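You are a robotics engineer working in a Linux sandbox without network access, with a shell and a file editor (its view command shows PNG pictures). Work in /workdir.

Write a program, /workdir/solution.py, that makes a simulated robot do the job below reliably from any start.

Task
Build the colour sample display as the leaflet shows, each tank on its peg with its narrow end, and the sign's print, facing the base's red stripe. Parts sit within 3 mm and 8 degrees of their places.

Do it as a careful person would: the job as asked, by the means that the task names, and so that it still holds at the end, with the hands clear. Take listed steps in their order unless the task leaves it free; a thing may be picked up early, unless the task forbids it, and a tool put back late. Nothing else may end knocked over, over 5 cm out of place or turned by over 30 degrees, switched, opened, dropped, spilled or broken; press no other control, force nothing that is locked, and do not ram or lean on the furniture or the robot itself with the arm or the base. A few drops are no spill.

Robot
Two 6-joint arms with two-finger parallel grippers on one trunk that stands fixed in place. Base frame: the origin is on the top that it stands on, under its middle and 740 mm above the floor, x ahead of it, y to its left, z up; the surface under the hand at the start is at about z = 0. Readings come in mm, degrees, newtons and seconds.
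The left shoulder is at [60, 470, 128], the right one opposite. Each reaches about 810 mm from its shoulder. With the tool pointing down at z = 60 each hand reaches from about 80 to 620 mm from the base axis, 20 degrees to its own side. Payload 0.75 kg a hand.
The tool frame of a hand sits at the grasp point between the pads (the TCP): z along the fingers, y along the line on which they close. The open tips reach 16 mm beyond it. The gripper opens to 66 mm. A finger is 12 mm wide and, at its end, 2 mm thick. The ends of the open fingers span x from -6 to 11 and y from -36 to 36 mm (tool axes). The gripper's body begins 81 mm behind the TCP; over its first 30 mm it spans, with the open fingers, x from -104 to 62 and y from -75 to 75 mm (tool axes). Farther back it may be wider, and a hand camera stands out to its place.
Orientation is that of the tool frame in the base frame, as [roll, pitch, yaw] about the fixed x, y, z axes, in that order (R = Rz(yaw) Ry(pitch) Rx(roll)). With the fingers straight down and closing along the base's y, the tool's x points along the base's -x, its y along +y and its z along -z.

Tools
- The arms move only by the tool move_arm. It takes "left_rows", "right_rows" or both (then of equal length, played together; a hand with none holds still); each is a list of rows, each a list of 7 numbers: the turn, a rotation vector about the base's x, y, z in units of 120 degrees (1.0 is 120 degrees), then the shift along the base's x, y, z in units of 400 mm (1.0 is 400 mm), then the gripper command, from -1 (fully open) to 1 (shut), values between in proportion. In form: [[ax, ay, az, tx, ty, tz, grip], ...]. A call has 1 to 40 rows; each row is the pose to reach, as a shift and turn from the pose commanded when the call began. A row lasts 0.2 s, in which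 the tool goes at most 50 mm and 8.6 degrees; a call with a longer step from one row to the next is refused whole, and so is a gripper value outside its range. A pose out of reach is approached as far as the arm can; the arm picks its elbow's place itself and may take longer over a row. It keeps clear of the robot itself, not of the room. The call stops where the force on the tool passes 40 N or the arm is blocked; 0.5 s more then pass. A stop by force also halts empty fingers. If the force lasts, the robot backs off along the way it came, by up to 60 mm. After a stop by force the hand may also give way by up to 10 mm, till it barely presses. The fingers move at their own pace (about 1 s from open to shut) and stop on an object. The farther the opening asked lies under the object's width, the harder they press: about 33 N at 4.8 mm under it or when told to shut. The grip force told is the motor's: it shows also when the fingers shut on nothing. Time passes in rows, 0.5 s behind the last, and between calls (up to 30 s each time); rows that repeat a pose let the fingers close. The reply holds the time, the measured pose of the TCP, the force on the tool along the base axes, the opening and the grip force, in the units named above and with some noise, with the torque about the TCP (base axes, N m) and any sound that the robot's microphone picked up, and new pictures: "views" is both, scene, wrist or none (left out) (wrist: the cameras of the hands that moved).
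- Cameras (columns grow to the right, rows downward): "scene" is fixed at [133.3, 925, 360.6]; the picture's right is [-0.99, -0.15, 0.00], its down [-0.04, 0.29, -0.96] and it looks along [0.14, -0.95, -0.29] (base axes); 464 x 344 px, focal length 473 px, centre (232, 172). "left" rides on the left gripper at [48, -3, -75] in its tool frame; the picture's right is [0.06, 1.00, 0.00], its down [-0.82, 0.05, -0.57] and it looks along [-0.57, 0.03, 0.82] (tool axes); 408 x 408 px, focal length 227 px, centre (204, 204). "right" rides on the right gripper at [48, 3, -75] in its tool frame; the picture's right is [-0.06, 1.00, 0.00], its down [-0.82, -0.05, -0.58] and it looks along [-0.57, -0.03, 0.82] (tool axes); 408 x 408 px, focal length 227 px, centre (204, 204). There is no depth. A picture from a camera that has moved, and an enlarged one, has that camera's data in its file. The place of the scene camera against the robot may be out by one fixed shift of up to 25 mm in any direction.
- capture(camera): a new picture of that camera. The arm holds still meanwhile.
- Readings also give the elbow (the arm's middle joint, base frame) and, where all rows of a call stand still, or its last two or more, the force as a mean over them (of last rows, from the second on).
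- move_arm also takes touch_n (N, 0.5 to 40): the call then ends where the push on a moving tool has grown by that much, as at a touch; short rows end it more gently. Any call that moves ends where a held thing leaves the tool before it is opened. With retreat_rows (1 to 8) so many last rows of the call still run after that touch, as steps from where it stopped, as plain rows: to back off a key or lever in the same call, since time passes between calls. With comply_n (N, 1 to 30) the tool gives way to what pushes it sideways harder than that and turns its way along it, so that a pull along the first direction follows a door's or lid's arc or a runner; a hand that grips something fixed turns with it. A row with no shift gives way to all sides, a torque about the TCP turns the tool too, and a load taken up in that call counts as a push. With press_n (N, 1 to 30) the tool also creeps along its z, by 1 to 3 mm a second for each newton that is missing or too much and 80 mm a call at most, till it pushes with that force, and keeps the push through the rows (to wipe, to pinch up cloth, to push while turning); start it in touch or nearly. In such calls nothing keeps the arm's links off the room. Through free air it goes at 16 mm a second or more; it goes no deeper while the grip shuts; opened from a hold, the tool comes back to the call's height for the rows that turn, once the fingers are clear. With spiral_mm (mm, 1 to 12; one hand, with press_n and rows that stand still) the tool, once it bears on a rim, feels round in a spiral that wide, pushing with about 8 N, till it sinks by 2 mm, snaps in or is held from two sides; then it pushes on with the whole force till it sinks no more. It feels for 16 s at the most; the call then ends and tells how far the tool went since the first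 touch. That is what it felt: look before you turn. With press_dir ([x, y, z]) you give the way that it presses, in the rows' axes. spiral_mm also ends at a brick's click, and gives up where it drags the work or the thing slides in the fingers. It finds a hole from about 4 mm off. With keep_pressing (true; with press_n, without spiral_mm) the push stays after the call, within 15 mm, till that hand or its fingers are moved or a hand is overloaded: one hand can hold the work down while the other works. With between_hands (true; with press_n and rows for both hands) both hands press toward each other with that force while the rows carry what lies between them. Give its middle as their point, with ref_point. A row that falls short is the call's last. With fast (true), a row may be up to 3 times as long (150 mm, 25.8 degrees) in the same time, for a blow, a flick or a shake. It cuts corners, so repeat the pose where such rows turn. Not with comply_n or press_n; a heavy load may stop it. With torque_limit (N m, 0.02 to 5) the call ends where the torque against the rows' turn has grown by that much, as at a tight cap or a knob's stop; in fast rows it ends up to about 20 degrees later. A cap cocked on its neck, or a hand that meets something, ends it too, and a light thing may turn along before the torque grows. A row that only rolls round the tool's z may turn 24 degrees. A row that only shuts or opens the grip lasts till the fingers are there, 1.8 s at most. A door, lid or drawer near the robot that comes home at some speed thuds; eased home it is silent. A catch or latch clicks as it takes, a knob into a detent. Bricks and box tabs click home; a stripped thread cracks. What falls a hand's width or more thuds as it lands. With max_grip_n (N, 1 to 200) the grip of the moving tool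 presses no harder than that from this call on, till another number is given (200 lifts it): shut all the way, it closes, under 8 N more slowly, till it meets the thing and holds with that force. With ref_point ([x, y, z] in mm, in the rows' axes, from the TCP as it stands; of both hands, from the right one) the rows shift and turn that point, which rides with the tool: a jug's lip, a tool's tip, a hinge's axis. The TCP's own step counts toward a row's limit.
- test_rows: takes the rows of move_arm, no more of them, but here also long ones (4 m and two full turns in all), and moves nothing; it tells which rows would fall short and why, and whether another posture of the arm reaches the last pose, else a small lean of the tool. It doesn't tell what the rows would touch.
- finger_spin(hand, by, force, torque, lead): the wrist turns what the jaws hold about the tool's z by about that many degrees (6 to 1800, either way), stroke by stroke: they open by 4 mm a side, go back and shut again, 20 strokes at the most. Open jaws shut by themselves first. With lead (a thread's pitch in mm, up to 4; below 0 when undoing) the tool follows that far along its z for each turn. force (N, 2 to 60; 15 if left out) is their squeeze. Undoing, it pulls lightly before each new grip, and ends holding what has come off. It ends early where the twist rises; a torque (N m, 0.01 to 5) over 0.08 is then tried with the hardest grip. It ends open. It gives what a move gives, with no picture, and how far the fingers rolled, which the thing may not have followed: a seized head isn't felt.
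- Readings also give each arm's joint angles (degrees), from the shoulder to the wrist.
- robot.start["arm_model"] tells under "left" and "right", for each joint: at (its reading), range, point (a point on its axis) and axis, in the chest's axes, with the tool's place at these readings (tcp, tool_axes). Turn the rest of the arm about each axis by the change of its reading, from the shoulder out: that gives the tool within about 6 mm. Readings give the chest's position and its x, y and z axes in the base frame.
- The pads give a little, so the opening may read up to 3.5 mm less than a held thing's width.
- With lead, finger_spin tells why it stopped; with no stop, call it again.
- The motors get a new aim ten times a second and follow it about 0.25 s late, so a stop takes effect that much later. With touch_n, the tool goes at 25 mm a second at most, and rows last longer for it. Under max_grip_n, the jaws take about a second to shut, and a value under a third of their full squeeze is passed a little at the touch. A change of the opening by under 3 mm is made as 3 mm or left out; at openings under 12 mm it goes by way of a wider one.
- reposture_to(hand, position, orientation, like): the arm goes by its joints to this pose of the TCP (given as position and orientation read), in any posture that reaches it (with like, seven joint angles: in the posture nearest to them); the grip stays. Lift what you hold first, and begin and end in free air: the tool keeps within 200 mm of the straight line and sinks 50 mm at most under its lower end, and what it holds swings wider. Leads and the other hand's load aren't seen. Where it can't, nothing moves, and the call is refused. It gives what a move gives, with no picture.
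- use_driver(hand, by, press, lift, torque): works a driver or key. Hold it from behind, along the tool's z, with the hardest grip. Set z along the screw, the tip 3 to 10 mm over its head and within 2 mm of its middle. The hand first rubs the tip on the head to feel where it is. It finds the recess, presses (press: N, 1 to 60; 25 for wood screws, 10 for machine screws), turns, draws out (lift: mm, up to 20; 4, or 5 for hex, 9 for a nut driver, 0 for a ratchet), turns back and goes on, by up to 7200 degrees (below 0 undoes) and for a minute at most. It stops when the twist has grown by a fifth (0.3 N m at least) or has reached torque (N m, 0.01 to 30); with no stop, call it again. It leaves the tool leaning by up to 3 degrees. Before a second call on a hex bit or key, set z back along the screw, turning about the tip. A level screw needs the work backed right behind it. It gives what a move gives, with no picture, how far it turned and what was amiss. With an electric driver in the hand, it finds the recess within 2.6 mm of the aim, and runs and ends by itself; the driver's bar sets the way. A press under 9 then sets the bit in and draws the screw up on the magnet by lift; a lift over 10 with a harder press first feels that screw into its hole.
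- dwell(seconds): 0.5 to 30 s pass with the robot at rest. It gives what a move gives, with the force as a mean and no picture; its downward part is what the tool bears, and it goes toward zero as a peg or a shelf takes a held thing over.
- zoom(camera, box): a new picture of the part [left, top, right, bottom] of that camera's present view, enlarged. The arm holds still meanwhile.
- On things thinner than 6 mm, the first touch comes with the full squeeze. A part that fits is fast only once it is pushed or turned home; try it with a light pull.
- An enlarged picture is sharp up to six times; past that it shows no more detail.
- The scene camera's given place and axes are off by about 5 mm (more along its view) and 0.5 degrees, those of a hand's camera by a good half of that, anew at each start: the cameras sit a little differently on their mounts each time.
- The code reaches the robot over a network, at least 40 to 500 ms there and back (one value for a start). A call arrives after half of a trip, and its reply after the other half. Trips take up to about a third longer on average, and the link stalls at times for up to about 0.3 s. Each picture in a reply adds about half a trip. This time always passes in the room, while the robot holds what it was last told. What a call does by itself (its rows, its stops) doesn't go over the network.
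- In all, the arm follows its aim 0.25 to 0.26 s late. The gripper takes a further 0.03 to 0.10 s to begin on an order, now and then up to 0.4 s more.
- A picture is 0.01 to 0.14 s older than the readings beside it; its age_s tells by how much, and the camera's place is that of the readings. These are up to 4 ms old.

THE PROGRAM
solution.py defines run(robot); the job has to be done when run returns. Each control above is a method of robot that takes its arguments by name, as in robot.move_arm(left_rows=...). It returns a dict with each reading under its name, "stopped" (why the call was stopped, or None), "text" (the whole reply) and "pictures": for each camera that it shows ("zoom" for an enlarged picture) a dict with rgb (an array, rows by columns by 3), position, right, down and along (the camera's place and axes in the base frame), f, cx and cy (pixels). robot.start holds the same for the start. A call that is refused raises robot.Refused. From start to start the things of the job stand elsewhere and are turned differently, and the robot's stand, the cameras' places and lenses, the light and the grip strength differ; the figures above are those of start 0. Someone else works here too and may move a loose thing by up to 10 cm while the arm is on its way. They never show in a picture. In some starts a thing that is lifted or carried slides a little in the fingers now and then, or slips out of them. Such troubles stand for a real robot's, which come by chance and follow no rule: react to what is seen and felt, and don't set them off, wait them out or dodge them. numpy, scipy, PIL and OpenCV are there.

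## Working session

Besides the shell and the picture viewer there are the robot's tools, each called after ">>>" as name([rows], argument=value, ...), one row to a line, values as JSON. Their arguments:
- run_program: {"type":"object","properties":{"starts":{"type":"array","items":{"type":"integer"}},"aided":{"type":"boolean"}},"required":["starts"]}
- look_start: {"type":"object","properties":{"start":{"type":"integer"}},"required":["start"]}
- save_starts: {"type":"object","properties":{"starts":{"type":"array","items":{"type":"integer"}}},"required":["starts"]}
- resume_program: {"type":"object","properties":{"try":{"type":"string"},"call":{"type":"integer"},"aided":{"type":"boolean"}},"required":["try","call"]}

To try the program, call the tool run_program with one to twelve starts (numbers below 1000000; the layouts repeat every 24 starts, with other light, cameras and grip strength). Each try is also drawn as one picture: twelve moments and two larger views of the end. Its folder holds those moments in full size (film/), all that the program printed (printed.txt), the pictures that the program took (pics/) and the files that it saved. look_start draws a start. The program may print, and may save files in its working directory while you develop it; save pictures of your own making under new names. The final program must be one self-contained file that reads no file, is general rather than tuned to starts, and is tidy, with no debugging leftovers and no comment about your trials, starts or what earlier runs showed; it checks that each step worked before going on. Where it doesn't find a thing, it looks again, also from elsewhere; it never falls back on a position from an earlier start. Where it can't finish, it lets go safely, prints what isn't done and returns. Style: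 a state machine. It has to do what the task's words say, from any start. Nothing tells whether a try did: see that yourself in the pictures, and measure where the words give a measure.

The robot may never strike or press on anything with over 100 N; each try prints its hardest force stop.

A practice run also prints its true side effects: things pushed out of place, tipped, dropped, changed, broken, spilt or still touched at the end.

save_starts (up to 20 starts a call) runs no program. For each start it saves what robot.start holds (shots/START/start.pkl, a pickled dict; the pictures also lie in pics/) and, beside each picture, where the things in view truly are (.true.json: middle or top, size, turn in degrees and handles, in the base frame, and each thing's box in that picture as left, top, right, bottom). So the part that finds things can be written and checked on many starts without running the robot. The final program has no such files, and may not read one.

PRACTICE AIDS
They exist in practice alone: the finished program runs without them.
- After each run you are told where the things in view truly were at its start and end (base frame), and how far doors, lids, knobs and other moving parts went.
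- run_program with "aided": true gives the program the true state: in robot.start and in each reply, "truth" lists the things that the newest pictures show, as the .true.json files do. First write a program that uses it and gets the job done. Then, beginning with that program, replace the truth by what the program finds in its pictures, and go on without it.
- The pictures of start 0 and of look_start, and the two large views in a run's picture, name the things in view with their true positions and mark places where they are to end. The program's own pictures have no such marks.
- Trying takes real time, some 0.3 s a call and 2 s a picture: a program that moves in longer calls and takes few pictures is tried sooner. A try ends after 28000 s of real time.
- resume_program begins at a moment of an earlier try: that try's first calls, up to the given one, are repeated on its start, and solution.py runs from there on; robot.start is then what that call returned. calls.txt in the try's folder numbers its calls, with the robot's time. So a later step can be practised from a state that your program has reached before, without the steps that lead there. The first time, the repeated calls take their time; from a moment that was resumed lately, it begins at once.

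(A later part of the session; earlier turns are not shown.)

```bash
cd /workdir; cat src/i_plan.py src/j_gauge.py
```

```text
# ----------------------------------------------------------------------------------------------
# Planning: which hand holds a part how, and whether it has to change hands on the way to its place
# ----------------------------------------------------------------------------------------------
HOVER = 76.0
HANDOVER_COST, RELAY_COST = 7.0, 9.0
Hold = collections.namedtuple('Hold', 'arm grasp width firm')
Plan = collections.namedtuple('Plan', 'cost hold goal taker rest', defaults=(None, None))
SIGHT_LINE = np.linspace((42, 0, -62, 0), (22, 0, -20, 0), 5)


class Holds:
    """Ways to hold a shape where it has this width: the tool's poses in its frame, the least awkward first.

    Only firm holds will do for seating. The others serve to get the part into a better position.
    """

    def __init__(self, width, firm, poses, costs):
        order = np.argsort(costs)[:np.isfinite(costs).sum()]
        self.width, self.firm, self.poses, self.costs = width, firm, np.array(poses)[order], np.array(costs)[order]

    def rated(self, extra):
        return Holds(self.width, self.firm, self.poses, self.costs + extra)

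    def hold(self, arm, k=0):
        return Hold(arm, self.poses[k], self.width, self.firm)


def present_hold(arm):
    return arm.hold._replace(grasp=arm.grasp)


def only(hold):
    return Holds(hold.width, hold.firm, [hold.grasp], [0])


def opening_for(width):
    return min(width + 15, MAX_OPENING)


def off_the_table(tools, width):
    """The tool poses, raised a little where the finger tips would be under the table's top."""
    tips = apply(tools, np.vstack(fingers_at(opening_for(width), FINGER[:4])))
    return shifted(tools, np.multiply.outer(np.clip(-0.7 - tips[..., 2].min(-1), 0, 3.5), Z))


def clear_of(part, tools, width):
    """At which of the tool poses, given in the part's frame, the open hand is off the part."""
    return gaps(placed(tools, hand_spheres(opening_for(width))), [(part.shape, np.eye(4))]) > 11


def upward(T):
    """The way in which a part at T is lifted: along its own axis if that is nearly upright."""
    k = abs(T[2, :3]).argmax()
    return T[:3, k] * np.sign(T[2, k]) if abs(T[2, k]) > 0.93 else Z


def pinches(shape, width, axes, points, leans, rolls=(0,), cost=0):
    """Holds at these points from above any of the axes, closing along their y, leaning about it and rolled off it."""
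    poses, costs, tips = [], [], np.vstack(fingers_at(opening_for(width), FINGER[:4]))
    for frame, point, yaw, lean, roll in itertools.product(axes, np.array(points, float), (0, 180), leans, rolls):
        R = upright(yaw, lean, roll)
        dip = ((tips - PAD) @ R[2]).min() + TIP - PAD[2]
        poses.append(pose(point - frame @ (R @ PAD + dip * Z), frame @ R))
        costs.append(cost + abs(roll) / 4 + ((lean + 8) / 35) ** 2 + ((point - shape.middle) @ frame[:, 0] / 40) ** 2)
    free = gaps(placed(np.array(poses), HAND_SPHERES), [(shape, np.eye(4))]) > 5
    return Holds(width, cost == 0, poses, np.where(free, costs, np.inf))


class Fitting:
    """How a shape is put in: its holds (the first for that), how deep it goes, and the points that have to meet."""

    def __init__(self, holds, depth, keys, weights=(1, 1, 0.3), aside=0.0):
        self.holds, self.depth, self.keys = holds, depth, np.array(keys, float)
        self.weights, self.aside = weights, aside

    def approach(self, height):
        """The shift from the place at this height on the way in, in the base's axes."""
        return np.array([0, -self.aside * np.clip((height - self.depth - 4) / 10, 0, 1), height])


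FITTINGS = {
    PANEL: Fitting([pinches(PANEL, 6, [rz(90)], [(0, 2, 51), (0, 32, 51), (0, 60, 56), (0, -28, 15), (0, -58, 15)],
                            range(-75, 76, 15)),
                    pinches(PANEL, 30, [ry(s) @ rz(s) for s in (-90, 90)], [(0, -64, 15)], (-20, 0, 20), cost=1)],
                   13, [(0, -41, -13), (0, 39, -13)]),
    SHELF: Fitting([pinches(SHELF, 56, [np.eye(3)], grid(range(-75, 76, 25), [0], [-4.5]), range(-45, 46, 15)),
                    pinches(SHELF, 56, [rx(180)], grid(range(-75, 76, 25), [0], [-1]), range(-45, 46, 15), cost=1)],
                   8, [(-114, 0, -6), (114, 0, -6)], aside=7),
    SIGN: Fitting([pinches(SIGN, 3, [np.eye(3)], grid((-100, -70, -35, 0, 35, 70, 100), [0], [50]),
                           range(-60, 61, 15))], 28, [(-114, 0, 0), (114, 0, 0)], (1, 0.6, 0.4)),
    TANK: Fitting([pinches(TANK, 29.5, [rz(90)], [(0, 8, 7)], range(-50, 51, 10)),
                   pinches(TANK, 29.5, [rz(90)], [(0, 8, 7)], range(-45, 46, 15), (-22, -12, 12, 22), cost=1),
                   pinches(TANK, 52, ry([0, 90, -90, 180]), [(0, 0, 7)], range(-49, 50, 7), (-10, 0, 10), cost=4)],
                  8.4, [(0, -8, 0), (0, 8, 0)])}


def pairings(part, gives, takes):
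    """The cost of each of the first holds against each hold by which the other hand may take the part over."""
    if not len(gives.poses) or not len(takes.poses):
        return np.zeros((0, len(takes.poses)))
    ways = np.concatenate([takes.poses @ pose(-back * Z) for back in (0, HOVER / 2)])
    spheres = placed(ways, hand_spheres(opening_for(takes.width)))
    room = np.array([gaps(spheres, hand_bodies(grasp, opening_for(gives.width))).reshape(2, -1).min(0)
                     for grasp in gives.poses[:40]])
    clear = [clear_of(part, holds.poses @ pose(-HOVER * Z), holds.width) for holds in (gives, takes)]
    costs = gives.costs[:40, None] + takes.costs + 30 / np.maximum(room, 9) - 1
    return np.where((room > 9) & np.outer(clear[0][:40], clear[1]), costs, np.inf)


class Planner:
    """A plan's goal is where the part goes with its hold: its place, a meeting with the taker, or a relay spot.

    At a relay spot the part is let go, and is expected to come to its rest.
    """

    def __init__(self, cell, scout):
        self.cell, self.scout = cell, scout
        self.failed = []

    def usable(self, arm, part, T, holds, spare=1.0):
        """The holds with which the arm can take or leave the part at T, with the cost of doing so added."""
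        if not len(holds.poses):
            return holds
        tools, up = off_the_table(T @ holds.poses, holds.width), upward(T)
        outward = 5 * unit((T[:3, 3] - arm.shoulder) * (1, 1, 0))
        room = np.min([arm.room(shifted(tools, outward + height * up)) for height in (0, HOVER)], 0)
        costs = np.full(len(tools), np.inf)
        clear = clear_of(part, inv(T) @ shifted(tools, HOVER * up), holds.width)
        near = np.flatnonzero((room > 0.8 * spare - 0.5) & (tools[:, 2, 2] < -0.4) & clear)
        if len(near):
            stages = np.concatenate([shifted(tools[near], height * up) for height in (5, 22, 46, HOVER)])
            qs, opening = arm.joints_for(stages), opening_for(holds.width)
            spheres = arm.spheres(qs, opening)
            gap = np.min([gaps(spheres, self.cell.obstacles(part)), 3 * heights(spheres),
                          heights(spheres[:, :len(HAND_SPHERES)]) - 11, arm.own_gaps(qs, opening)], 0).reshape(4, -1).min(0)
            sight = gaps(placed(tools[near], SIGHT_LINE), self.cell.obstacles(part))
            awkward = 12 / np.maximum(room[near], 0.3) + 14 / np.maximum(gap, 0.5) + np.maximum(14 - sight, 0) / 3
            costs[near] = np.where(gap > 2 * spare - 1.5, awkward, np.inf)
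        for other, hold in self.failed:
            if other is part and hold.arm is arm:
                costs += 3 * (abs(difference(holds.poses, hold.grasp)).max(1) < 12)
        return holds.rated(costs)

    def suits(self, part, T, hold):
        """Whether the part can be taken or left at T by this hold."""
        return len(self.usable(hold.arm, part, T, only(hold), 0).poses) > 0

    def plan(self, part):
        """The cheapest plan that gets the part to its place, or None."""
        cell, families = self.cell, FITTINGS[part.shape].holds
        places = [cell.base.T @ part.place @ turn for turn in (np.eye(4), HALF_TURN)[:1 + (part.shape is SHELF)]]
        if part.holder is None:
            sources = [(arm, self.usable(arm, part, part.T, holds)) for arm in cell.arms for holds in families]
        else:
            sources = [(part.holder, only(present_hold(part.holder)))]
        sources = sorted(((arm, holds) for arm, holds in sources if len(holds.poses)), key=lambda one: one[1].costs[0])
        plans = []
        for (arm, holds), place in itertools.product(sources, places):
            both = self.usable(arm, part, place, holds.rated(0 if holds.firm else np.inf))
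            if len(both.poses):
                plans.append(Plan(both.costs[0], both.hold(arm), place))
        ends = [(arm, self.usable(arm, part, place, families[0])) for arm in cell.arms for place in places]
        for ways, extra, fit in ((self.handovers, HANDOVER_COST, part.shape is not TANK),
                                 (self.relays, RELAY_COST, part.shape in (TANK, SHELF)),
                                 (self.detours, 3 * HANDOVER_COST, part.shape is not TANK)):
            for source, end in itertools.product(sources, ends):
                least = source[1].costs[0] + end[1].costs.min(initial=np.inf) + extra
                if fit and least < min((plan.cost for plan in plans), default=np.inf) - 1:
                    plans += [plan._replace(cost=plan.cost + extra) for plan in ways(part, *source, *end)]
        if not plans and part.shape in (TANK, SHELF):
            plans = self.rightings(part, sources)
        return min(plans, key=lambda plan: plan.cost, default=None)

    def handovers(self, part, giver, gives, taker, takes):
        if giver is taker:
            return []
        costs = pairings(part, gives, takes)
        for i, j in zip(*np.unravel_index(np.argsort(costs, axis=None)[:12], costs.shape)):
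            give, take = gives.hold(giver, i), takes.hold(taker, j)
            meeting = self.meeting(part, give, take) if np.isfinite(costs[i, j]) else None
            if meeting is not None:
                return [Plan(costs[i, j], give, meeting, take)]
        return []

    def detours(self, part, giver, gives, taker, takes):
        """A hand-over to the other arm, from which the giver can take the part back by a better hold."""
        between = FITTINGS[part.shape].holds[0]
        if giver is not taker:
            return []
        onward = pairings(part, takes, between).min(0, initial=np.inf) - between.costs
        return self.handovers(part, giver, gives, giver.other, between.rated(onward))

    def meeting(self, part, give, take):
        """A pose of the part in free air at which both arms have it by their holds, or None."""
        cell, size = self.cell, 8000
        R = Rotation.from_quat(cell.rng.standard_normal((size, 4))).as_matrix()
        poses = pose(cell.rng.uniform((180, -220, 130), (480, 220, 360), (size, 3)) - R @ part.shape.middle, R)
        stages = ((give, 0), (take, 0), (give, HOVER), (take, HOVER))
        for hold, back in stages:
            poses = poses[hold.arm.room(poses @ hold.grasp @ pose(-back * Z)) > 10]
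        poses = poses[np.argsort(sum((poses @ hold.grasp)[:, 2, 2] for hold in (give, take)) + poses[:, 2, 3] / 500)]
        obstacles = cell.obstacles(part)
        for T in poses[:40]:
            qs = [hold.arm.joints_for(T @ hold.grasp @ pose(-back * Z)) for hold, back in stages]
            spheres = [hold.arm.spheres(q[None], opening_for(hold.width), apply(inv(hold.grasp), part.shape.skin))
                       for (hold, _), q in zip(stages, qs)]
            if (all(gaps(some, obstacles)[0] > MARGIN and heights(some)[0] > FLOOR_MARGIN for some in spheres[:2])
                    and all(gaps(hold.arm.spheres(q[None], MAX_OPENING), obstacles)[0] > MARGIN
                            for (hold, _), q in zip(stages[2:], qs[2:]))
                    and all(gaps(spheres[k], stages[1 - k][0].arm.bodies(qs[1 - k])[3:])[0] > MARGIN for k in (0, 1))):
                return T
        return None

    def spots(self, part, arms):
        """Poses at which the part can lie on the bare table, the handiest for these arms first."""
        cell, size, kind = self.cell, 1500, KINDS[part.shape]
        places = cell.rng.uniform((60, -500, 0), (640, 400, 0), (size, 3)) - part.shape.corners[:, 2].min() * Z
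        reach = np.max([np.linalg.norm(places - arm.shoulder, axis=1) for arm in arms], 0)
        poses = pose(places, rz(cell.rng.uniform(-180, 180, size)))
        poses = poses[np.argsort(np.maximum(reach, 520) + cell.rng.uniform(0, 40, size))]
        poses = poses[self.scout.bare(apply(poses, np.vstack([kind.inside, kind.around]))).all(1)][:200]
        return poses[gaps(placed(poses, np.pad(part.shape.skin, ((0, 0), (0, 1)))), cell.obstacles(part)) > 18]

    def relays(self, part, first, puts, second, takes):
        plans = []
        for T in self.spots(part, (first, second))[:50]:
            put = self.usable(first, part, T, puts)
            take = self.usable(second, part, T, takes) if len(put.poses) else put
            if len(take.poses):
                plans.append(Plan(put.costs[0] + take.costs[0] - 4, put.hold(first), T, rest=T))
                if len(plans) == 12:
                    break
        return plans

    def rightings(self, part, sources):
        """Plans that set the part down in the open as nearly upright as one hold allows. A tank rolls on by itself."""
        plans, spots = [], {arm: self.spots(part, [arm])[:20] for arm, _ in sources}
        for roll in range(0, 100 if part.shape is TANK else 1, 10):
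            extra = roll / 10 + 8 * (roll > 45)
            if extra + 8 > min((plan.cost for plan in plans), default=np.inf):
                break
            for (arm, holds), tipped in itertools.product(sources, lying(part.shape, ry(roll), ry(-roll))):
                for rest in spots[arm]:
                    T = pose(rest[:3, 3] * (1, 1, 0), level(rest)) @ tipped
                    put = self.usable(arm, part, T, holds)
                    plans += [Plan(cost + extra, put.hold(arm), T, rest=rest) for cost in put.costs[:1]]
        return plans


# ----------------------------------------------------------------------------------------------
# Gauging a part against the display. Turns and shifts are given as (degrees, mm).
# ----------------------------------------------------------------------------------------------
PLAY = {BASE: (0, 0), PANEL: ((0.15, 1, 0.5), (0.5, 0.5, 0.2)), SHELF: ((0.5, 0.1, 0.25), (0.6, 0.6, 0.2))}
DRIFT, CAMERA_PLAY = ((0.02, 0.02, 0.2), (0.7, 0.7, 0.05)), (0.2, 1.0)


class Gauging:
    """The part's fit and its place as one camera sees them, and how far the part's key points are from theirs.

    Tabs and pegs centre a part that is down on them, and the frame sways with the hand. Only the sign can be down
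    and yet adrift along its slots.
    """

    def __init__(self, part, fit, place):
        keys = FITTINGS[part.shape].keys
        offsets = apply(inv(place) @ fit.T, keys) - keys
        self.fit, self.T, self.place = fit, fit.T, place
        self.lowest, self.height = np.sort(offsets[:, 2])
        self.aside, self.turn = np.linalg.norm(offsets[:, :2], axis=1).max(), norm(difference(fit.T, place)[:3])
        self.adrift = abs(offsets[0, 0]) * (part.shape is SIGN)

    def home(self, allowance=0.0):
        return self.height < 2.8 + allowance and self.adrift < 1.2 + allowance and self.aside < 7 and self.turn < 7


class Gauge:
    def __init__(self, cell):
        self.cell = cell

    def frame(self, part):
        """The base, panels and shelves that stand round the part: the things, and their bodies."""
        cell = self.cell
        things = [thing for thing in cell.panels + cell.shelves if thing.seated and thing is not part]
        slots = [x for x in SLOTS if all(thing.place[0, 3] != x for thing in things)]
        return [cell.base] + things, [(base_shape(slots), cell.base.T)] + [thing.body for thing in things]

    def post_observer(self, arm, part, place, worker):
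        """Takes a free arm to where its camera best shows the part at its place. False if there is no such spot."""
        def worth(camera):
            way = unit(camera.eye - keys.mean(0))
            errors = [pose_error(camera, shape, T, others + [(part.shape, above)] + frame, keys, across)
                      for shape, T in [(part.shape, above)] + bearers]
            beside_own = norm(np.cross(way, unit(own_eye - keys.mean(0)))) if part.shape is TANK else 1
            return np.clip(2 * way[2], 0.05, 1) ** 3 * beside_own / (0.3 + norm(errors)) ** 2

        cell, fitting = self.cell, FITTINGS[part.shape]
        things, frame = self.frame(part)
        above, others = shifted(place, (fitting.depth + 10) * Z), cell.bodies(part, *things)
        own_eye = arm.other.camera_at(worker[-1])[:3, 3]
        keys, across = apply(above, fitting.keys), np.diag(fitting.weights) @ place[:3, :3].T
        bearers = [frame[k] for k in set(nearest_bodies(apply(place, fitting.keys), frame))]
        arm.set_opening(MAX_OPENING)
        qs = cell.viewpoints(arm, keys.mean(0)[None], (230, 430), 120)
        for q in worker if len(qs) else []:
            qs = qs[gaps(arm.spheres(qs, MAX_OPENING), arm.other.bodies(q), 60.0) > 2 * MARGIN]
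        return cell.go_to_best(arm, qs[:60], worth)

    def look(self, part, arms):
        """These arms' views of the part and of what stands round it."""
        cell, (shape, T) = self.cell, part.body
        nearby = np.vstack([apply(P, body.skin) for body, P in self.frame(part)[1]])
        nearby = nearby[np.linalg.norm(nearby - apply(T, shape.middle), axis=1) < (110 if shape is TANK else 220)]
        return [cell.look(arm, np.vstack([round_about(part, 8), nearby])) for arm in arms]

    def gauge(self, part, place, views, spread):
        """Fits the part and the display together, and follows the display if it has shifted a little.

        What may be off: the part by its spread, the display, each piece of it, and each camera. A part that is held
        goes with the first view's camera.
        """
        def pieces(part_pose):
            return [(view, *body, [(shape, part_pose), *frame[:k], *frame[k + 1:], *others], drift + plays[k] - camera)
                    for view, camera in zip(views, cameras) for k, body in enumerate(frame)]

        cell, (shape, T) = self.cell, part.body
        (things, frame), base, centre = self.frame(part), cell.base.T, T[:3, 3]
        others, origin = cell.bodies(part, *things), pose(centre)
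        spreads = ([spread, play(origin, *DRIFT, base)] + [play(origin, *PLAY[thing.shape], thing.T) for thing in things]
                   + [play(origin, *CAMERA_PLAY, view.T) for view in views])
        (own, drift), plays, cameras = np.split(np.eye(len(spreads)), [2, 2 + len(things)])
        carrier = drift if part.holder is None else cameras[0]

        x, whole = np.zeros((len(spreads), 6)), Group([(body, inv(base) @ P) for body, P in frame])
        for view, camera in zip(views, cameras):
            fit = locate([view], whole, base, play(base, 0.3, 1.8, origin), [(shape, T)] + others, 0.7)
            if fit.quality < 0.4 and fit.score < -30:
                raise DisplayMoved('the display is not where it was')
            x -= np.outer(camera, difference(fit.T @ inv(base) @ origin, origin))
        x = relate(pieces(T), spreads, x, centre, (3, 2))[0]

        carried = motion(carrier @ x, centre) @ T
        fit = locate_widely([view.moved(motion(camera @ x, centre)) for view, camera in zip(views, cameras)],
                            shape, carried, spread, frame + others)
        x[0] = difference(fit.T, carried)
        spreads[0] = spread * max(0.5, np.sqrt(x[0] @ information_of(spread) @ x[0]) / 2)
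        sightings = [(view, shape, T, frame + others, own + carrier - camera) for view, camera in zip(views, cameras)]
        x, covariance, agreements = relate(sightings + pieces(fit.T), spreads, x, centre, (3, 2, 2))

        keys = apply(place, FITTINGS[shape].keys)
        ends = np.array([apply(motion((drift + plays[k] - cameras[0]) @ x, centre), key)
                         for key, k in zip(keys, nearest_bodies(keys, frame))])
        yaw = np.cross(unit(keys[1] - keys[0]), unit(ends[1] - ends[0]))[2] / RAD
        cell.move_display(motion(drift @ x, centre) @ base)
        fit = Fit(motion((own + carrier - cameras[0]) @ x, centre) @ T, covariance[:6, :6],
                  np.concatenate(agreements[:len(views)]))
        return Gauging(part, fit, motion(np.r_[yaw * Z, (ends - keys).mean(0)], keys.mean(0)) @ place)

    def confirm(self, part, arms):
        """Whether these arms' cameras show a part that no hand holds at home. Its pose is brought up to date."""
        def gauged(turn, shift):
            part.T = place = self.cell.base.T @ part.place
            return self.gauge(part, place, views, play(place, turn, shift, place))

        part.T, part.seated = self.cell.base.T @ part.place, False
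        views = self.look(part, arms)
        seen = gauged((1, 1, 2), (1.5, 1, 0.5))
        if seen.fit.quality < 0.6 or not seen.home(0.8):
            free = gauged(4, 3)
            seen = free if free.fit.quality > seen.fit.quality + 0.1 or not seen.home(0.8) else seen
        part.seated = seen.fit.quality > 0.45 and seen.home(0.8)
        part.T = self.cell.base.T @ part.place if part.seated else seen.T
        return part.seated


def nearest_bodies(points, bodies):
    return np.argmin([shape.distances(apply(inv(T), points)) for shape, T in bodies], 0)


def locate_widely(views, shape, T, spread, others=()):
    """The shape's fit within the spread, or beyond it if the fit there is clearly better."""
    fit = locate(views, shape, T, spread, others, 0.72)
    if fit.quality < 0.7 or fit.weakest < 0.3:
        wider = locate(views, shape, T, 3 * spread, others, 0.9)
        if wider.quality + 0.1 * wider.weakest > fit.quality + 0.1 * fit.weakest + 0.08:
            return wider
    return fit
```

```bash
cd /workdir; cat src/k_hands.py src/l_builder.py; cat dev/c4.py dev/replay.py dev/x6.py
```

```text
# ----------------------------------------------------------------------------------------------
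# Handling: picking a part up, passing it on, and seating it. A step that doesn't work raises a Setback.
# ----------------------------------------------------------------------------------------------
PAD_KEYS = PAD + np.outer((-12, 12), X)
SKEW_IN_FINGERS = {PANEL: (0.6, 0.5), SIGN: (0.5, 0.5), SHELF: (2.5, 0.5), TANK: (2, 3)}
SEATING_TRIES = 7


def squared(hold, grasp):
    """The grasp as flat pads allow it: the hold's own, slid and turned in their plane only."""
    slide = pose(-PAD) @ inv(hold.grasp) @ grasp @ pose(PAD)
    turn = ry(np.degrees(np.arctan2(slide[0, 2], slide[2, 2])))
    return hold.grasp @ pose(PAD + slide[:3, 3] * (1, 0, 1), turn) @ pose(-PAD)


def expect_slide(part, turn=0.0, shift=0.0):
    """Sets the held part square between the pads, and returns how it may have slid there, with some more play."""
    arm, (roll, yaw) = part.holder, SKEW_IN_FINGERS[part.shape]
    arm.grasp = squared(arm.hold, arm.grasp)
    return play(part.body[1], np.array([roll, 5, yaw]) + turn, np.array([3.5, 0.6, 3.5]) + shift, arm.tool @ pose(PAD))


class Hands:
    def __init__(self, cell, scout, planner):
        self.cell, self.scout, self.planner, self.gauge = cell, scout, planner, Gauge(cell)

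    def reach(self, arm, tool):
        """Travels to a pose from which close work begins, and to which the hand goes back after it."""
        if not self.cell.travel(arm, arm.joints_for(tool)):
            raise Setback('no free way')
        arm.way_out = tool

    def withdraw(self, arm):
        way_out, arm.way_out = arm.way_out, None
        if way_out is not None:
            arm.go(way_out, 0.5)

    def close_on(self, part, T, hold, tool, up):
        """Brings the open fingers in along -up to the tool pose and shuts them on the part at T."""
        arm = hold.arm
        arm.go(shifted(tool, 9 * up), 0.5)
        if arm.settle(tool, PAD_KEYS, up, 1.4) > 4.5:
            raise Setback('the fingers did not get round the part')
        arm.set_opening(0)
        if not arm.grips(hold.width):
            raise Setback('the fingers did not shut on the part')
        arm.part, arm.hold, arm.grasp, part.holder = part, hold, squared(hold, inv(T) @ arm.tool), arm

    def let_go(self, arm):
        arm.relax()
        part, arm.part = arm.part, None
        if part.holder is arm:
            part.T, part.holder = part.body[1], None
        arm.set_opening(opening_for(arm.hold.width))

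    def check_grip(self, arm):
        if not arm.grips(arm.hold.width):
            raise Setback('the part has left the fingers')

    def check_room(self, part, T, hold):
        if not self.planner.suits(part, T, hold):
            raise Setback('the part has shifted too far for this hold')

    def pick(self, part, hold):
        arm = hold.arm
        arm.set_opening(opening_for(hold.width))
        for _ in range(3):
            planned, up = part.T, upward(part.T)
            self.reach(arm, shifted(off_the_table(planned @ hold.grasp, hold.width), HOVER * up))
            view = self.cell.look(arm, round_about(part, 12))
            if not self.scout.recognise(part, view, [planned], lambda T: 0.6 * part.kind.spread(T)):
                raise Setback('the part is not where it was')
            if norm(difference(part.T @ hold.grasp, planned @ hold.grasp)) < 10:
                break
            self.check_room(part, part.T, hold)
        tool = off_the_table(part.T @ hold.grasp, hold.width)
        arm.way_out = shifted(tool, HOVER * up)
        self.close_on(part, part.T, hold, tool, up)
        part.source = part.T
        arm.go(shifted(tool, 20 * up), 0.3)
        self.withdraw(arm)
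        self.check_grip(arm)

    def hand_over(self, part, meeting, take):
        giver, taker = part.holder, take.arm
        taker.set_opening(opening_for(take.width))
        self.reach(giver, meeting @ giver.grasp)
        giver.way_out = None
        self.reach(taker, part.body[1] @ take.grasp @ pose(-HOVER * Z))
        self.check_grip(giver)
        view, spread = self.cell.look(taker, round_about(part, 12)), expect_slide(part, 0.5, 1.5)
        fit = locate_widely([view], *part.body, spread)
        if fit.quality < 0.45:
            raise Setback('the part does not show in the other hand')
        giver.grasp, tool = inv(fit.T) @ giver.tool, fit.T @ take.grasp
        spheres = placed(tool[None], hand_spheres(opening_for(take.width)))
        if gaps(spheres, giver.bodies())[0] < 4 or taker.room(tool) < 1:
            raise Setback('the part has slid too far for this hold')
        taker.way_out = tool @ pose(-HOVER * Z)
        self.close_on(part, fit.T, take, tool, -tool[:3, 2])
        taker.way_out, giver.way_out = None, giver.tool @ pose(-HOVER * Z)
        self.let_go(giver)
        self.withdraw(giver)
        self.check_grip(taker)

    def set_down(self, part, spot):
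        arm = part.holder
        self.reach(arm, shifted(spot @ arm.grasp, HOVER * Z))
        self.check_grip(arm)
        view, spread = self.cell.look(arm, round_about(part, 10)), expect_slide(part)
        fit = locate_widely([view], *part.body, spread)
        if fit.quality > 0.5:
            arm.grasp = squared(arm.hold, inv(fit.T) @ arm.tool)
        self.check_room(part, spot, present_hold(arm))
        tool = off_the_table(spot @ arm.grasp, arm.hold.width)
        arm.go(shifted(tool, 10 * Z), 0.4)
        arm.press(shifted(tool, -2 * Z), PAD_KEYS)
        self.let_go(arm)
        part.T = spot
        self.withdraw(arm)

    def seat(self, part, place):
        """Puts the part in, gauging it against the display on the way, and lets go once it is home."""
        def tool_at(height, aside=0):
            return shifted(seen.place @ arm.grasp, cell.base.T[:3, :3] @ (fitting.approach(height) + aside))

        def gauged():
            self.check_grip(arm)
            views, spread = self.gauge.look(part, arms), expect_slide(part)
            gauging = self.gauge.gauge(part, cell.base.T @ spot, views, spread)
            if gauging.fit.quality < 0.45 or gauging.fit.found < 15:
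                raise BadHold('the part does not show in the hand')
            arm.grasp = inv(gauging.T) @ arm.tool
            return gauging

        def post_observer():
            stages = [arm.joints_for(shifted(place @ arm.grasp, height * Z)) for height in (HOVER, 0)]
            if len(arms) == 1 and self.gauge.post_observer(arm.other, part, place, stages):
                arms.append(arm.other)

        cell, arm, fitting = self.cell, part.holder, FITTINGS[part.shape]
        arms, spot, depth = [arm], inv(cell.base.T) @ place, fitting.depth
        self.reach(arm, shifted(place @ arm.grasp, cell.base.T[:3, :3] @ fitting.approach(HOVER)))
        if part.shape is not TANK:
            post_observer()
        seen = gauged()
        for attempt in range(SEATING_TRIES):
            self.check_room(part, place, present_hold(arm))
            arm.way_out = tool_at(HOVER)
            arm.go(tool_at(depth + 14), 0.5)
            if attempt == 1:
                post_observer()
            seen, aside = gauged(), (attempt > 1) * cell.rng.normal(0, 0.9, 3) * (part.shape is not SIGN, 1, 0)
            keys = apply(inv(arm.grasp), fitting.keys)
            arm.settle(tool_at(depth + 2.5, aside), keys, Z, 0.9)
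            arm.press(tool_at(0 if depth < 15 else depth - 8, aside), keys)
            seen = gauged()
            for _ in range(4):
                if seen.home() or seen.height > depth - 3.5 or seen.aside > 8:
                    break
                keys = apply(inv(arm.grasp), fitting.keys)
                if part.shape is SIGN and seen.height < 8:
                    arm.settle(tool_at(0.8), keys, Z, 0.6)
                else:
                    arm.press(tool_at(6 * (part.shape is SIGN)), keys)
                seen = gauged()
            if seen.home():
                break
            arm.go(shifted(arm.tool, (depth + 2 - min(seen.lowest, depth - 3)) * Z), 0.3)
        else:
            raise BadHold('the part does not go in')
        self.let_go(arm)
        self.withdraw(arm)
        if not self.gauge.confirm(part, arms):
            raise Setback('the part is not home')


# ----------------------------------------------------------------------------------------------
# The job, as a state machine: each state is a method that returns the next one
# ----------------------------------------------------------------------------------------------
SURVEY_VIEWS, SIGHTINGS, MAX_SETBACKS = 6, 8, 12


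class Builder:
    def __init__(self, robot):
        self.cell = Cell(robot)
        self.scout = Scout(self.cell)
        self.planner = Planner(self.cell, self.scout)
        self.hands = Hands(self.cell, self.scout, self.planner)
        self.part = self.plan = None
        self.setbacks, self.abandoned = collections.Counter(), {}

    def run(self):
        state = self.survey
        while state is not None:
            try:
                state = state()
            except Setback as setback:
                state = self.recover(setback)

    # Getting ready
    def survey(self):
        for arm in self.cell.arms:
            self.scout.survey(arm, SURVEY_VIEWS)
        return self.calibrate

    def calibrate(self):
        cell, scout = self.cell, self.scout
        calibration = scout.first_sighting()
        if calibration is None or not all(scout.calibrate(arm, calibration, SIGHTINGS) for arm in cell.arms[::-1]):
            raise Setback('the base was not seen well enough')
        cell.base.T = calibration.base()
        for view in scout.views:
            view.follow_calibration()
        return self.take_stock

    def take_stock(self):
        cell, scout = self.cell, self.scout
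        scout.measure_walls()
        cell.leaflet.T = scout.identify(cell.leaflet, scout.views)
        self.find_rack()
        for part in cell.shelves + sorted(cell.tanks, key=lambda tank: tank.colour in SHADES):
            part.T = scout.identify(part, scout.views)
        return self.choose_part

    def find_rack(self):
        if not self.scout.find_rack():
            raise Setback('the rack was not found')
        return self.find_part

    # One part after the other, in the leaflet's order
    def choose_part(self):
        cell = self.cell
        frame_stands = not any(part in self.abandoned for part in cell.panels + cell.shelves)
        self.plan = None
        self.part = next((part for part in cell.parts if not part.seated and part not in self.abandoned), None)
        return self.find_part if self.part is not None and frame_stands else self.finish

    def find_part(self):
        part, cell = self.part, self.cell
        if part in cell.racked and self.setbacks[part] < 4:
            if part.T is None or not self.scout.inspect(part)[0]:
                raise RackMoved('it is not in the rack')
        elif not self.scout.find(part):
            self.setbacks[part] += MAX_SETBACKS // 3
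            raise Setback('it was not found')
        found, place = part.T, cell.base.T @ part.place
        if norm(found[:3, 3] - place[:3, 3]) < 5:
            if self.hands.gauge.confirm(part, [self.scout.looked_last]):
                return self.choose_part
            part.T = found
        return self.make_plan

    def find_display(self):
        cell, stood = self.cell, self.cell.base.T
        found = self.scout.find(cell.base)
        cell.move_display(pose(cell.base.T[:3, 3] * (1, 1, 0) + BASE_TOP * Z, rz(yaw_of(cell.base.T))) if found else stood)
        return self.find_part if self.part.holder is None else self.make_plan

    def make_plan(self):
        self.plan = self.planner.plan(self.part)
        if self.plan is None:
            self.setbacks[self.part] += 1
            raise Setback('there is no way to take it to its place')
        if self.part.holder is None:
            return self.pick
        return self.hand_over if self.plan.taker else self.seat if self.plan.rest is None else self.relay

    def pick(self):
        self.hands.pick(self.part, self.plan.hold)
        return self.make_plan

    def hand_over(self):
        self.hands.hand_over(self.part, self.plan.goal, self.plan.taker)
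        return self.make_plan

    def relay(self):
        self.hands.set_down(self.part, self.plan.goal)
        self.part.T = self.plan.rest
        self.setbacks[self.part] += 1
        if self.setbacks[self.part] > MAX_SETBACKS:
            raise Setback('it does not come to lie so that it can be fitted')
        return self.find_part

    def seat(self):
        self.hands.seat(self.part, self.plan.goal)
        return self.choose_part

    # When a step fails
    def recover(self, setback):
        """Frees the hands from their close work, and picks the state in which to go on."""
        part = self.part
        self.setbacks[part] += 1
        self.scout.wary = True
        if self.plan is not None:
            self.planner.failed.append((part, self.plan.hold))
            self.plan = None
        for arm in self.cell.arms:
            try:
                if arm.part is not None and not arm.grips(arm.hold.width):
                    self.hands.let_go(arm)
                    if part.holder is None:
                        part.near, part.T = part.T, part.source
                elif arm.part is None and arm.grip == 1:
                    arm.set_opening(opening_for(arm.opening + 5))
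                self.hands.withdraw(arm)
            except Setback:
                self.setbacks[part] += 1
        if self.setbacks[part] > MAX_SETBACKS:
            self.abandoned[part] = str(setback)
            return self.finish if part is None else self.put_aside
        if part is None:
            return self.survey if self.cell.base.T is None else self.take_stock
        if isinstance(setback, DisplayMoved):
            return self.find_display
        if isinstance(setback, RackMoved):
            return self.find_rack
        if isinstance(setback, BadHold) and part.holder is not None and part.shape in (TANK, SHELF):
            return self.put_aside
        return self.find_part if part.holder is None else self.make_plan

    def put_aside(self):
        """Puts a part that can't be placed as it is held back where it came from, or on the table."""
        part, arm = self.part, self.part.holder
        if arm is not None and self.setbacks[part] < MAX_SETBACKS + 4:
            spots = [part.source, *self.planner.spots(part, [arm])[:60]]
            spot = next((spot for spot in spots if self.planner.suits(part, spot, present_hold(arm))), None)
            if spot is not None:
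                self.hands.set_down(part, spot)
        return self.choose_part if part.holder is None else self.finish if part in self.abandoned else self.make_plan

    def finish(self):
        for arm in self.cell.arms:
            try:
                self.cell.travel(arm, PARKED)
            except Setback as setback:
                print(f'The {arm.name} arm was not parked: {setback}.')
        for part in self.cell.parts:
            if not part.seated:
                print(f'Not done: {part.name}, {self.abandoned.get(part, "as an earlier step is not done")}.')


def run(robot):
    Builder(robot).run()
"""base error as each view sees it, with the final calibration"""
from replay import *
for run in sys.argv[1:]:
    R=Run(run);snap=next(s for s in R.states if s[1]=='take_stock');n_end=snap[2];snap=snap[3]
    c=R.restore(snap);B=c.base.T;print(run,[a.errors/ERROR_SPREAD for a in c.arms],sep='\n')
    for n in sorted(R.views):
        if n>n_end: break
        v=R.view(n)
        for a,d in zip(c.arms,snap['arms']): a.errors=d['errors'];a.wood=d['wood']
        v.follow_calibration()
        if v.sees(apply(B,KINDS[BASE].inside)).mean()<0.4: continue
        f=locate([v],BASE,B,play(B,1.5,5))
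        print(n,v.arm.name,v.q.round(),f'q {f.quality:.2f} {f.found:.0f}',difference(f.T,B),np.sqrt(np.diag(f.covariance)))
"""rebuilds cell state and views from a run's log"""
from fake import *
class Run:
    def __init__(s,run):
        s.L=log.read(run);s.start=int(str(run).split('_')[1]);s.calls=[None];s.views={};s.states=[];s.measures=[];s.fits=[]
        for n,k,r in s.L[1:]:
            if n!='note': s.calls.append((n,k,r))
            elif k[0]=='view': s.views[k[6]]=k
            elif k[0]=='state': s.states.append(k)
            elif k[0]=='measure': s.measures.append(k)
            elif k[0]=='fit': s.fits.append(k)
        f=Fake(0);f.start=s.L[0][2];f.r=dict(f.start);s.robot=f;s.cell=Cell(f)
    def restore(s,snap,c=None):
        c=c or s.cell
        for t,(T,seated) in zip(c.things,snap['things']): t.T,t.seated,t.holder=T,seated,None
        for a,d in zip(c.arms,snap['arms']):
            for k,v in d.items():
                if k!='part': setattr(a,k,v)
            a.part=None if d['part'] is None else c.things[d['part']]
            if a.part:
                a.part.holder=a;G=a.grasp;y=np.round(G[:3,1]);Rr=Rotation.align_vectors([y],[G[:3,1]])[0].as_matrix()@G[:3,:3];p=apply(G,PAD)*(1-abs(y))
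                a.hold=Hold(a,d.get('held',pose(p-Rr@PAD,Rr)),d['width'],d.get('firm',True))
        for t,m in zip(c.things,snap.get('more',[])): t.source,t.near=m[:2]
        c.walls.T=snap['walls'];s.part=None if snap['part'] is None else c.things[snap['part']];s.plain=snap['plain']
        return c
    def view(s,n):
        k=s.views[n];c=s.restore(k[7]);a=c.left if k[1]=='left' else c.right
        v=View(a,list(s.calls[n][2]['pictures'].values())[0]);v.truth=s.calls[n][2].get('truth');v.n=n;return v
    def truth(s,n,name):
        return [t for t in s.calls[n][2].get('truth') or [] if name in t['name']]
# development harness: traces what the program does
import time,pickle,traceback,os
np.set_printoptions(precision=1,suppress=True,linewidth=220)
TR=open('trace.txt','w');CTX={'t':0,'n':0}
def say(*a): print(f"[{CTX['n']} {CTX['t']:.0f}s]",*a,file=TR,flush=True)
class Rec2(Recorder):
    def _put(s,name,kw,r):
        if name!='start': CTX['n']+=1
        CTX['t']=r.get('time',CTX['t']);CTX['last']=r;CTX.setdefault('tr',{}).update({'display base':t for t in r.get('truth') or [] if 'display base' in t['name']});super()._put(name,kw,r)
def wrap(owner,name,after=None,before=None):
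    f=owner[name] if isinstance(owner,dict) else getattr(owner,name)
    def g(*a,**k):
        if before: before(*a,**k)
        t=time.process_time();r=f(*a,**k)
        if after: after(r,time.process_time()-t,*a,**k)
        return r
    g.__name__=name
    if isinstance(owner,dict): owner[name]=g
    else: setattr(owner,name,g)
def P(T): return 'None' if T is None else f'{T[:3,3]} y{yaw_of(T):.1f} t{tilt_of(T):.1f}'
def snapshot(b):
    c=b.cell
    return dict(arms=[{k:getattr(a,k) for k in('errors','slop','wood','grasp','q','aim','grip','opening','way_out')}|{'part':a.part and c.things.index(a.part)}|(dict(held=a.hold.grasp,width=a.hold.width,firm=a.hold.firm) if a.hold else {}) for a in c.arms],
                things=[(t.T,t.seated) for t in c.things],walls=c.walls.T,part=b.part and c.things.index(b.part),plain=b.scout.plain,more=[(t.source,t.near) for t in c.things])
def instrument(robot,b):
    c=b.cell
    for st in 'survey calibrate take_stock choose_part find_part find_display find_rack make_plan pick hand_over relay seat put_aside review finish'.split():
        if hasattr(Builder,st): wrap(Builder,st,before=lambda s,st=st:(robot.note('state',st,CTX['n'],snapshot(s)),say('==',st,s.part.name if s.part else '') if st not in('choose_part','make_plan') else 0))
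    wrap(Builder,'recover',before=lambda s,e:say('!!! SETBACK',e,'openings',[a.opening for a in c.arms]))
    def looked(v,t,cell,arm,points=None): v.n=CTX['n'];robot.note('view',arm.name,v.q,arm.opening,arm.other.q,arm.other.opening,v.n,snapshot(b))
    wrap(Cell,'look',looked)
    wrap(Scout,'identify',lambda r,t,s,th,V,*a:say(' identify',th.name,P(r),f'{t:.1f}s'))
    wrap(Scout,'recognise',lambda r,t,s,th,v,G,*a:say(' recognise',th.name,r,P(th.T),'d',difference(th.T,G[0]),'q',CTX['q'][CTX['q0']:],f'{t:.1f}s'),lambda *a:CTX.update(q0=len(CTX['q'])))
    CTX['q']=[]
    def located(f,t,V,shape,T,*a,**k):
        CTX['q'].append(round(float(f.quality),2))
        if c.base.T is not None: robot.note('fit',[getattr(v,'n',0) for v in V],[v.T for v in V],next((n for n in('PANEL','SHELF','SIGN','TANK','BASE','LEAFLET') if globals()[n] is shape),'GROUP'),T,f.T,f.quality,CTX['n'])
        CTX.setdefault('fits',[]).append((f,T))
    wrap(globals(),'locate',located)
    def measured(G,t,g,part,place,views,sp):
        F=CTX['fits'][CTX['f0']:];rel=difference(inv(G.place)@G.T,np.eye(4));f=G.fit
        robot.note('measure',c.things.index(part),f.T,G.place,CTX['n'])
        say('  gauge',' '.join(f'a{x.quality:.2f}/{x.found:.0f}/{norm(apply(x.T@inv(T),f.T[:3,3])-f.T[:3,3]):.1f}' for x,T in F[:len(views)]),f'q {f.quality:.2f}/{f.found:.0f} slid',difference(f.T,CTX['T0']),'rel',rel,'true',TRUE(part,G.T),f'{t:.1f}s')
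    def TRUE(part,T):
        key={PANEL:'side panel',SHELF:'pegged',SIGN:'header'}.get(part.shape,part.colour+' sample');tr=CTX.get('tr',{})
        ts=[t for t in CTX['last'].get('truth') or [] if key in t['name']]
        if not ts or 'display base' not in tr: return ''
        t=min(ts,key=lambda t:norm(np.array(t['centre'])-apply(T,part.shape.middle)));bs=tr['display base'];B=pose(np.array(bs['centre'])+10*Z,rz(bs['yaw']))
        return apply(inv(B),t['centre'])-apply(part.place,np.array([0,0,13.4]) if part.shape is TANK else part.shape.middle),t['tilt']
    wrap(Gauge,'gauge',measured,lambda g,part,*a:CTX.update(f0=len(CTX.get('fits',[])),T0=part.body[1]))
    wrap(Gauge,'confirm',lambda r,t,*a:say('  confirm',r))
    wrap(Planner,'plan',lambda p,t,s,part:say(' plan',None if p is None else (f'{p.cost:.1f}',p.hold.arm.name,'H' if p.taker else 'D' if p.rest is None else f'R{tilt_of(p.goal):.0f}',p.hold.width,apply(p.hold.grasp,PAD),f'lean {180-tilt_of(p.hold.grasp):.0f}',f'goal {p.goal[:3,3]}'),f'{t:.1f}s'))
    def mark(*a,**k): CTX['n0']=CTX['n']
    wrap(Arm,'settle',lambda r,t,a,T,k,up,tol:say('  settle',CTX['n']-CTX['n0'],f'steps, off {r:.1f} F {a.force@up:.1f}'),mark)
    wrap(Arm,'press',lambda r,t,a,T,k:say('  press',CTX['n']-CTX['n0'],'steps',a.misses(T,k,Z)[0].mean(0),f'{a.misses(T,k,Z)[1]:.1f}','F',a.force),mark)
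    wrap(Hands,'close_on',lambda r,t,h,p,T,hold,*a:say('  closed',hold.arm.opening))
    wrap(Gauge,'post_observer',lambda r,t,*a:say('  observer',r,f'{t:.1f}s'))
    wrap(Scout,'calibrate',lambda r,t,s,arm,cal,n:say(' calibrated',arm.name,r,len(cal.sightings[arm]),P(cal.base())))
    wrap(Scout,'measure_walls',lambda r,t,s:say(' walls',c.walls.T[:2,3]))
    wrap(Cell,'travel',lambda r,t,*a:r or say('  travel failed',f'{t:.1f}s'))
def run(robot):
    robot=Rec2(robot);b=Builder(robot);instrument(robot,b)
    if 'cell' in globals().get('HOOKS',{}): HOOKS['cell'](robot,b)
    try: b.run()
    except Exception: traceback.print_exc(file=TR);raise
    finally: robot.note('state','end',CTX['n'],snapshot(b));say('END',sum(p.seated for p in b.cell.parts),f'cpu {time.process_time():.0f}')
```

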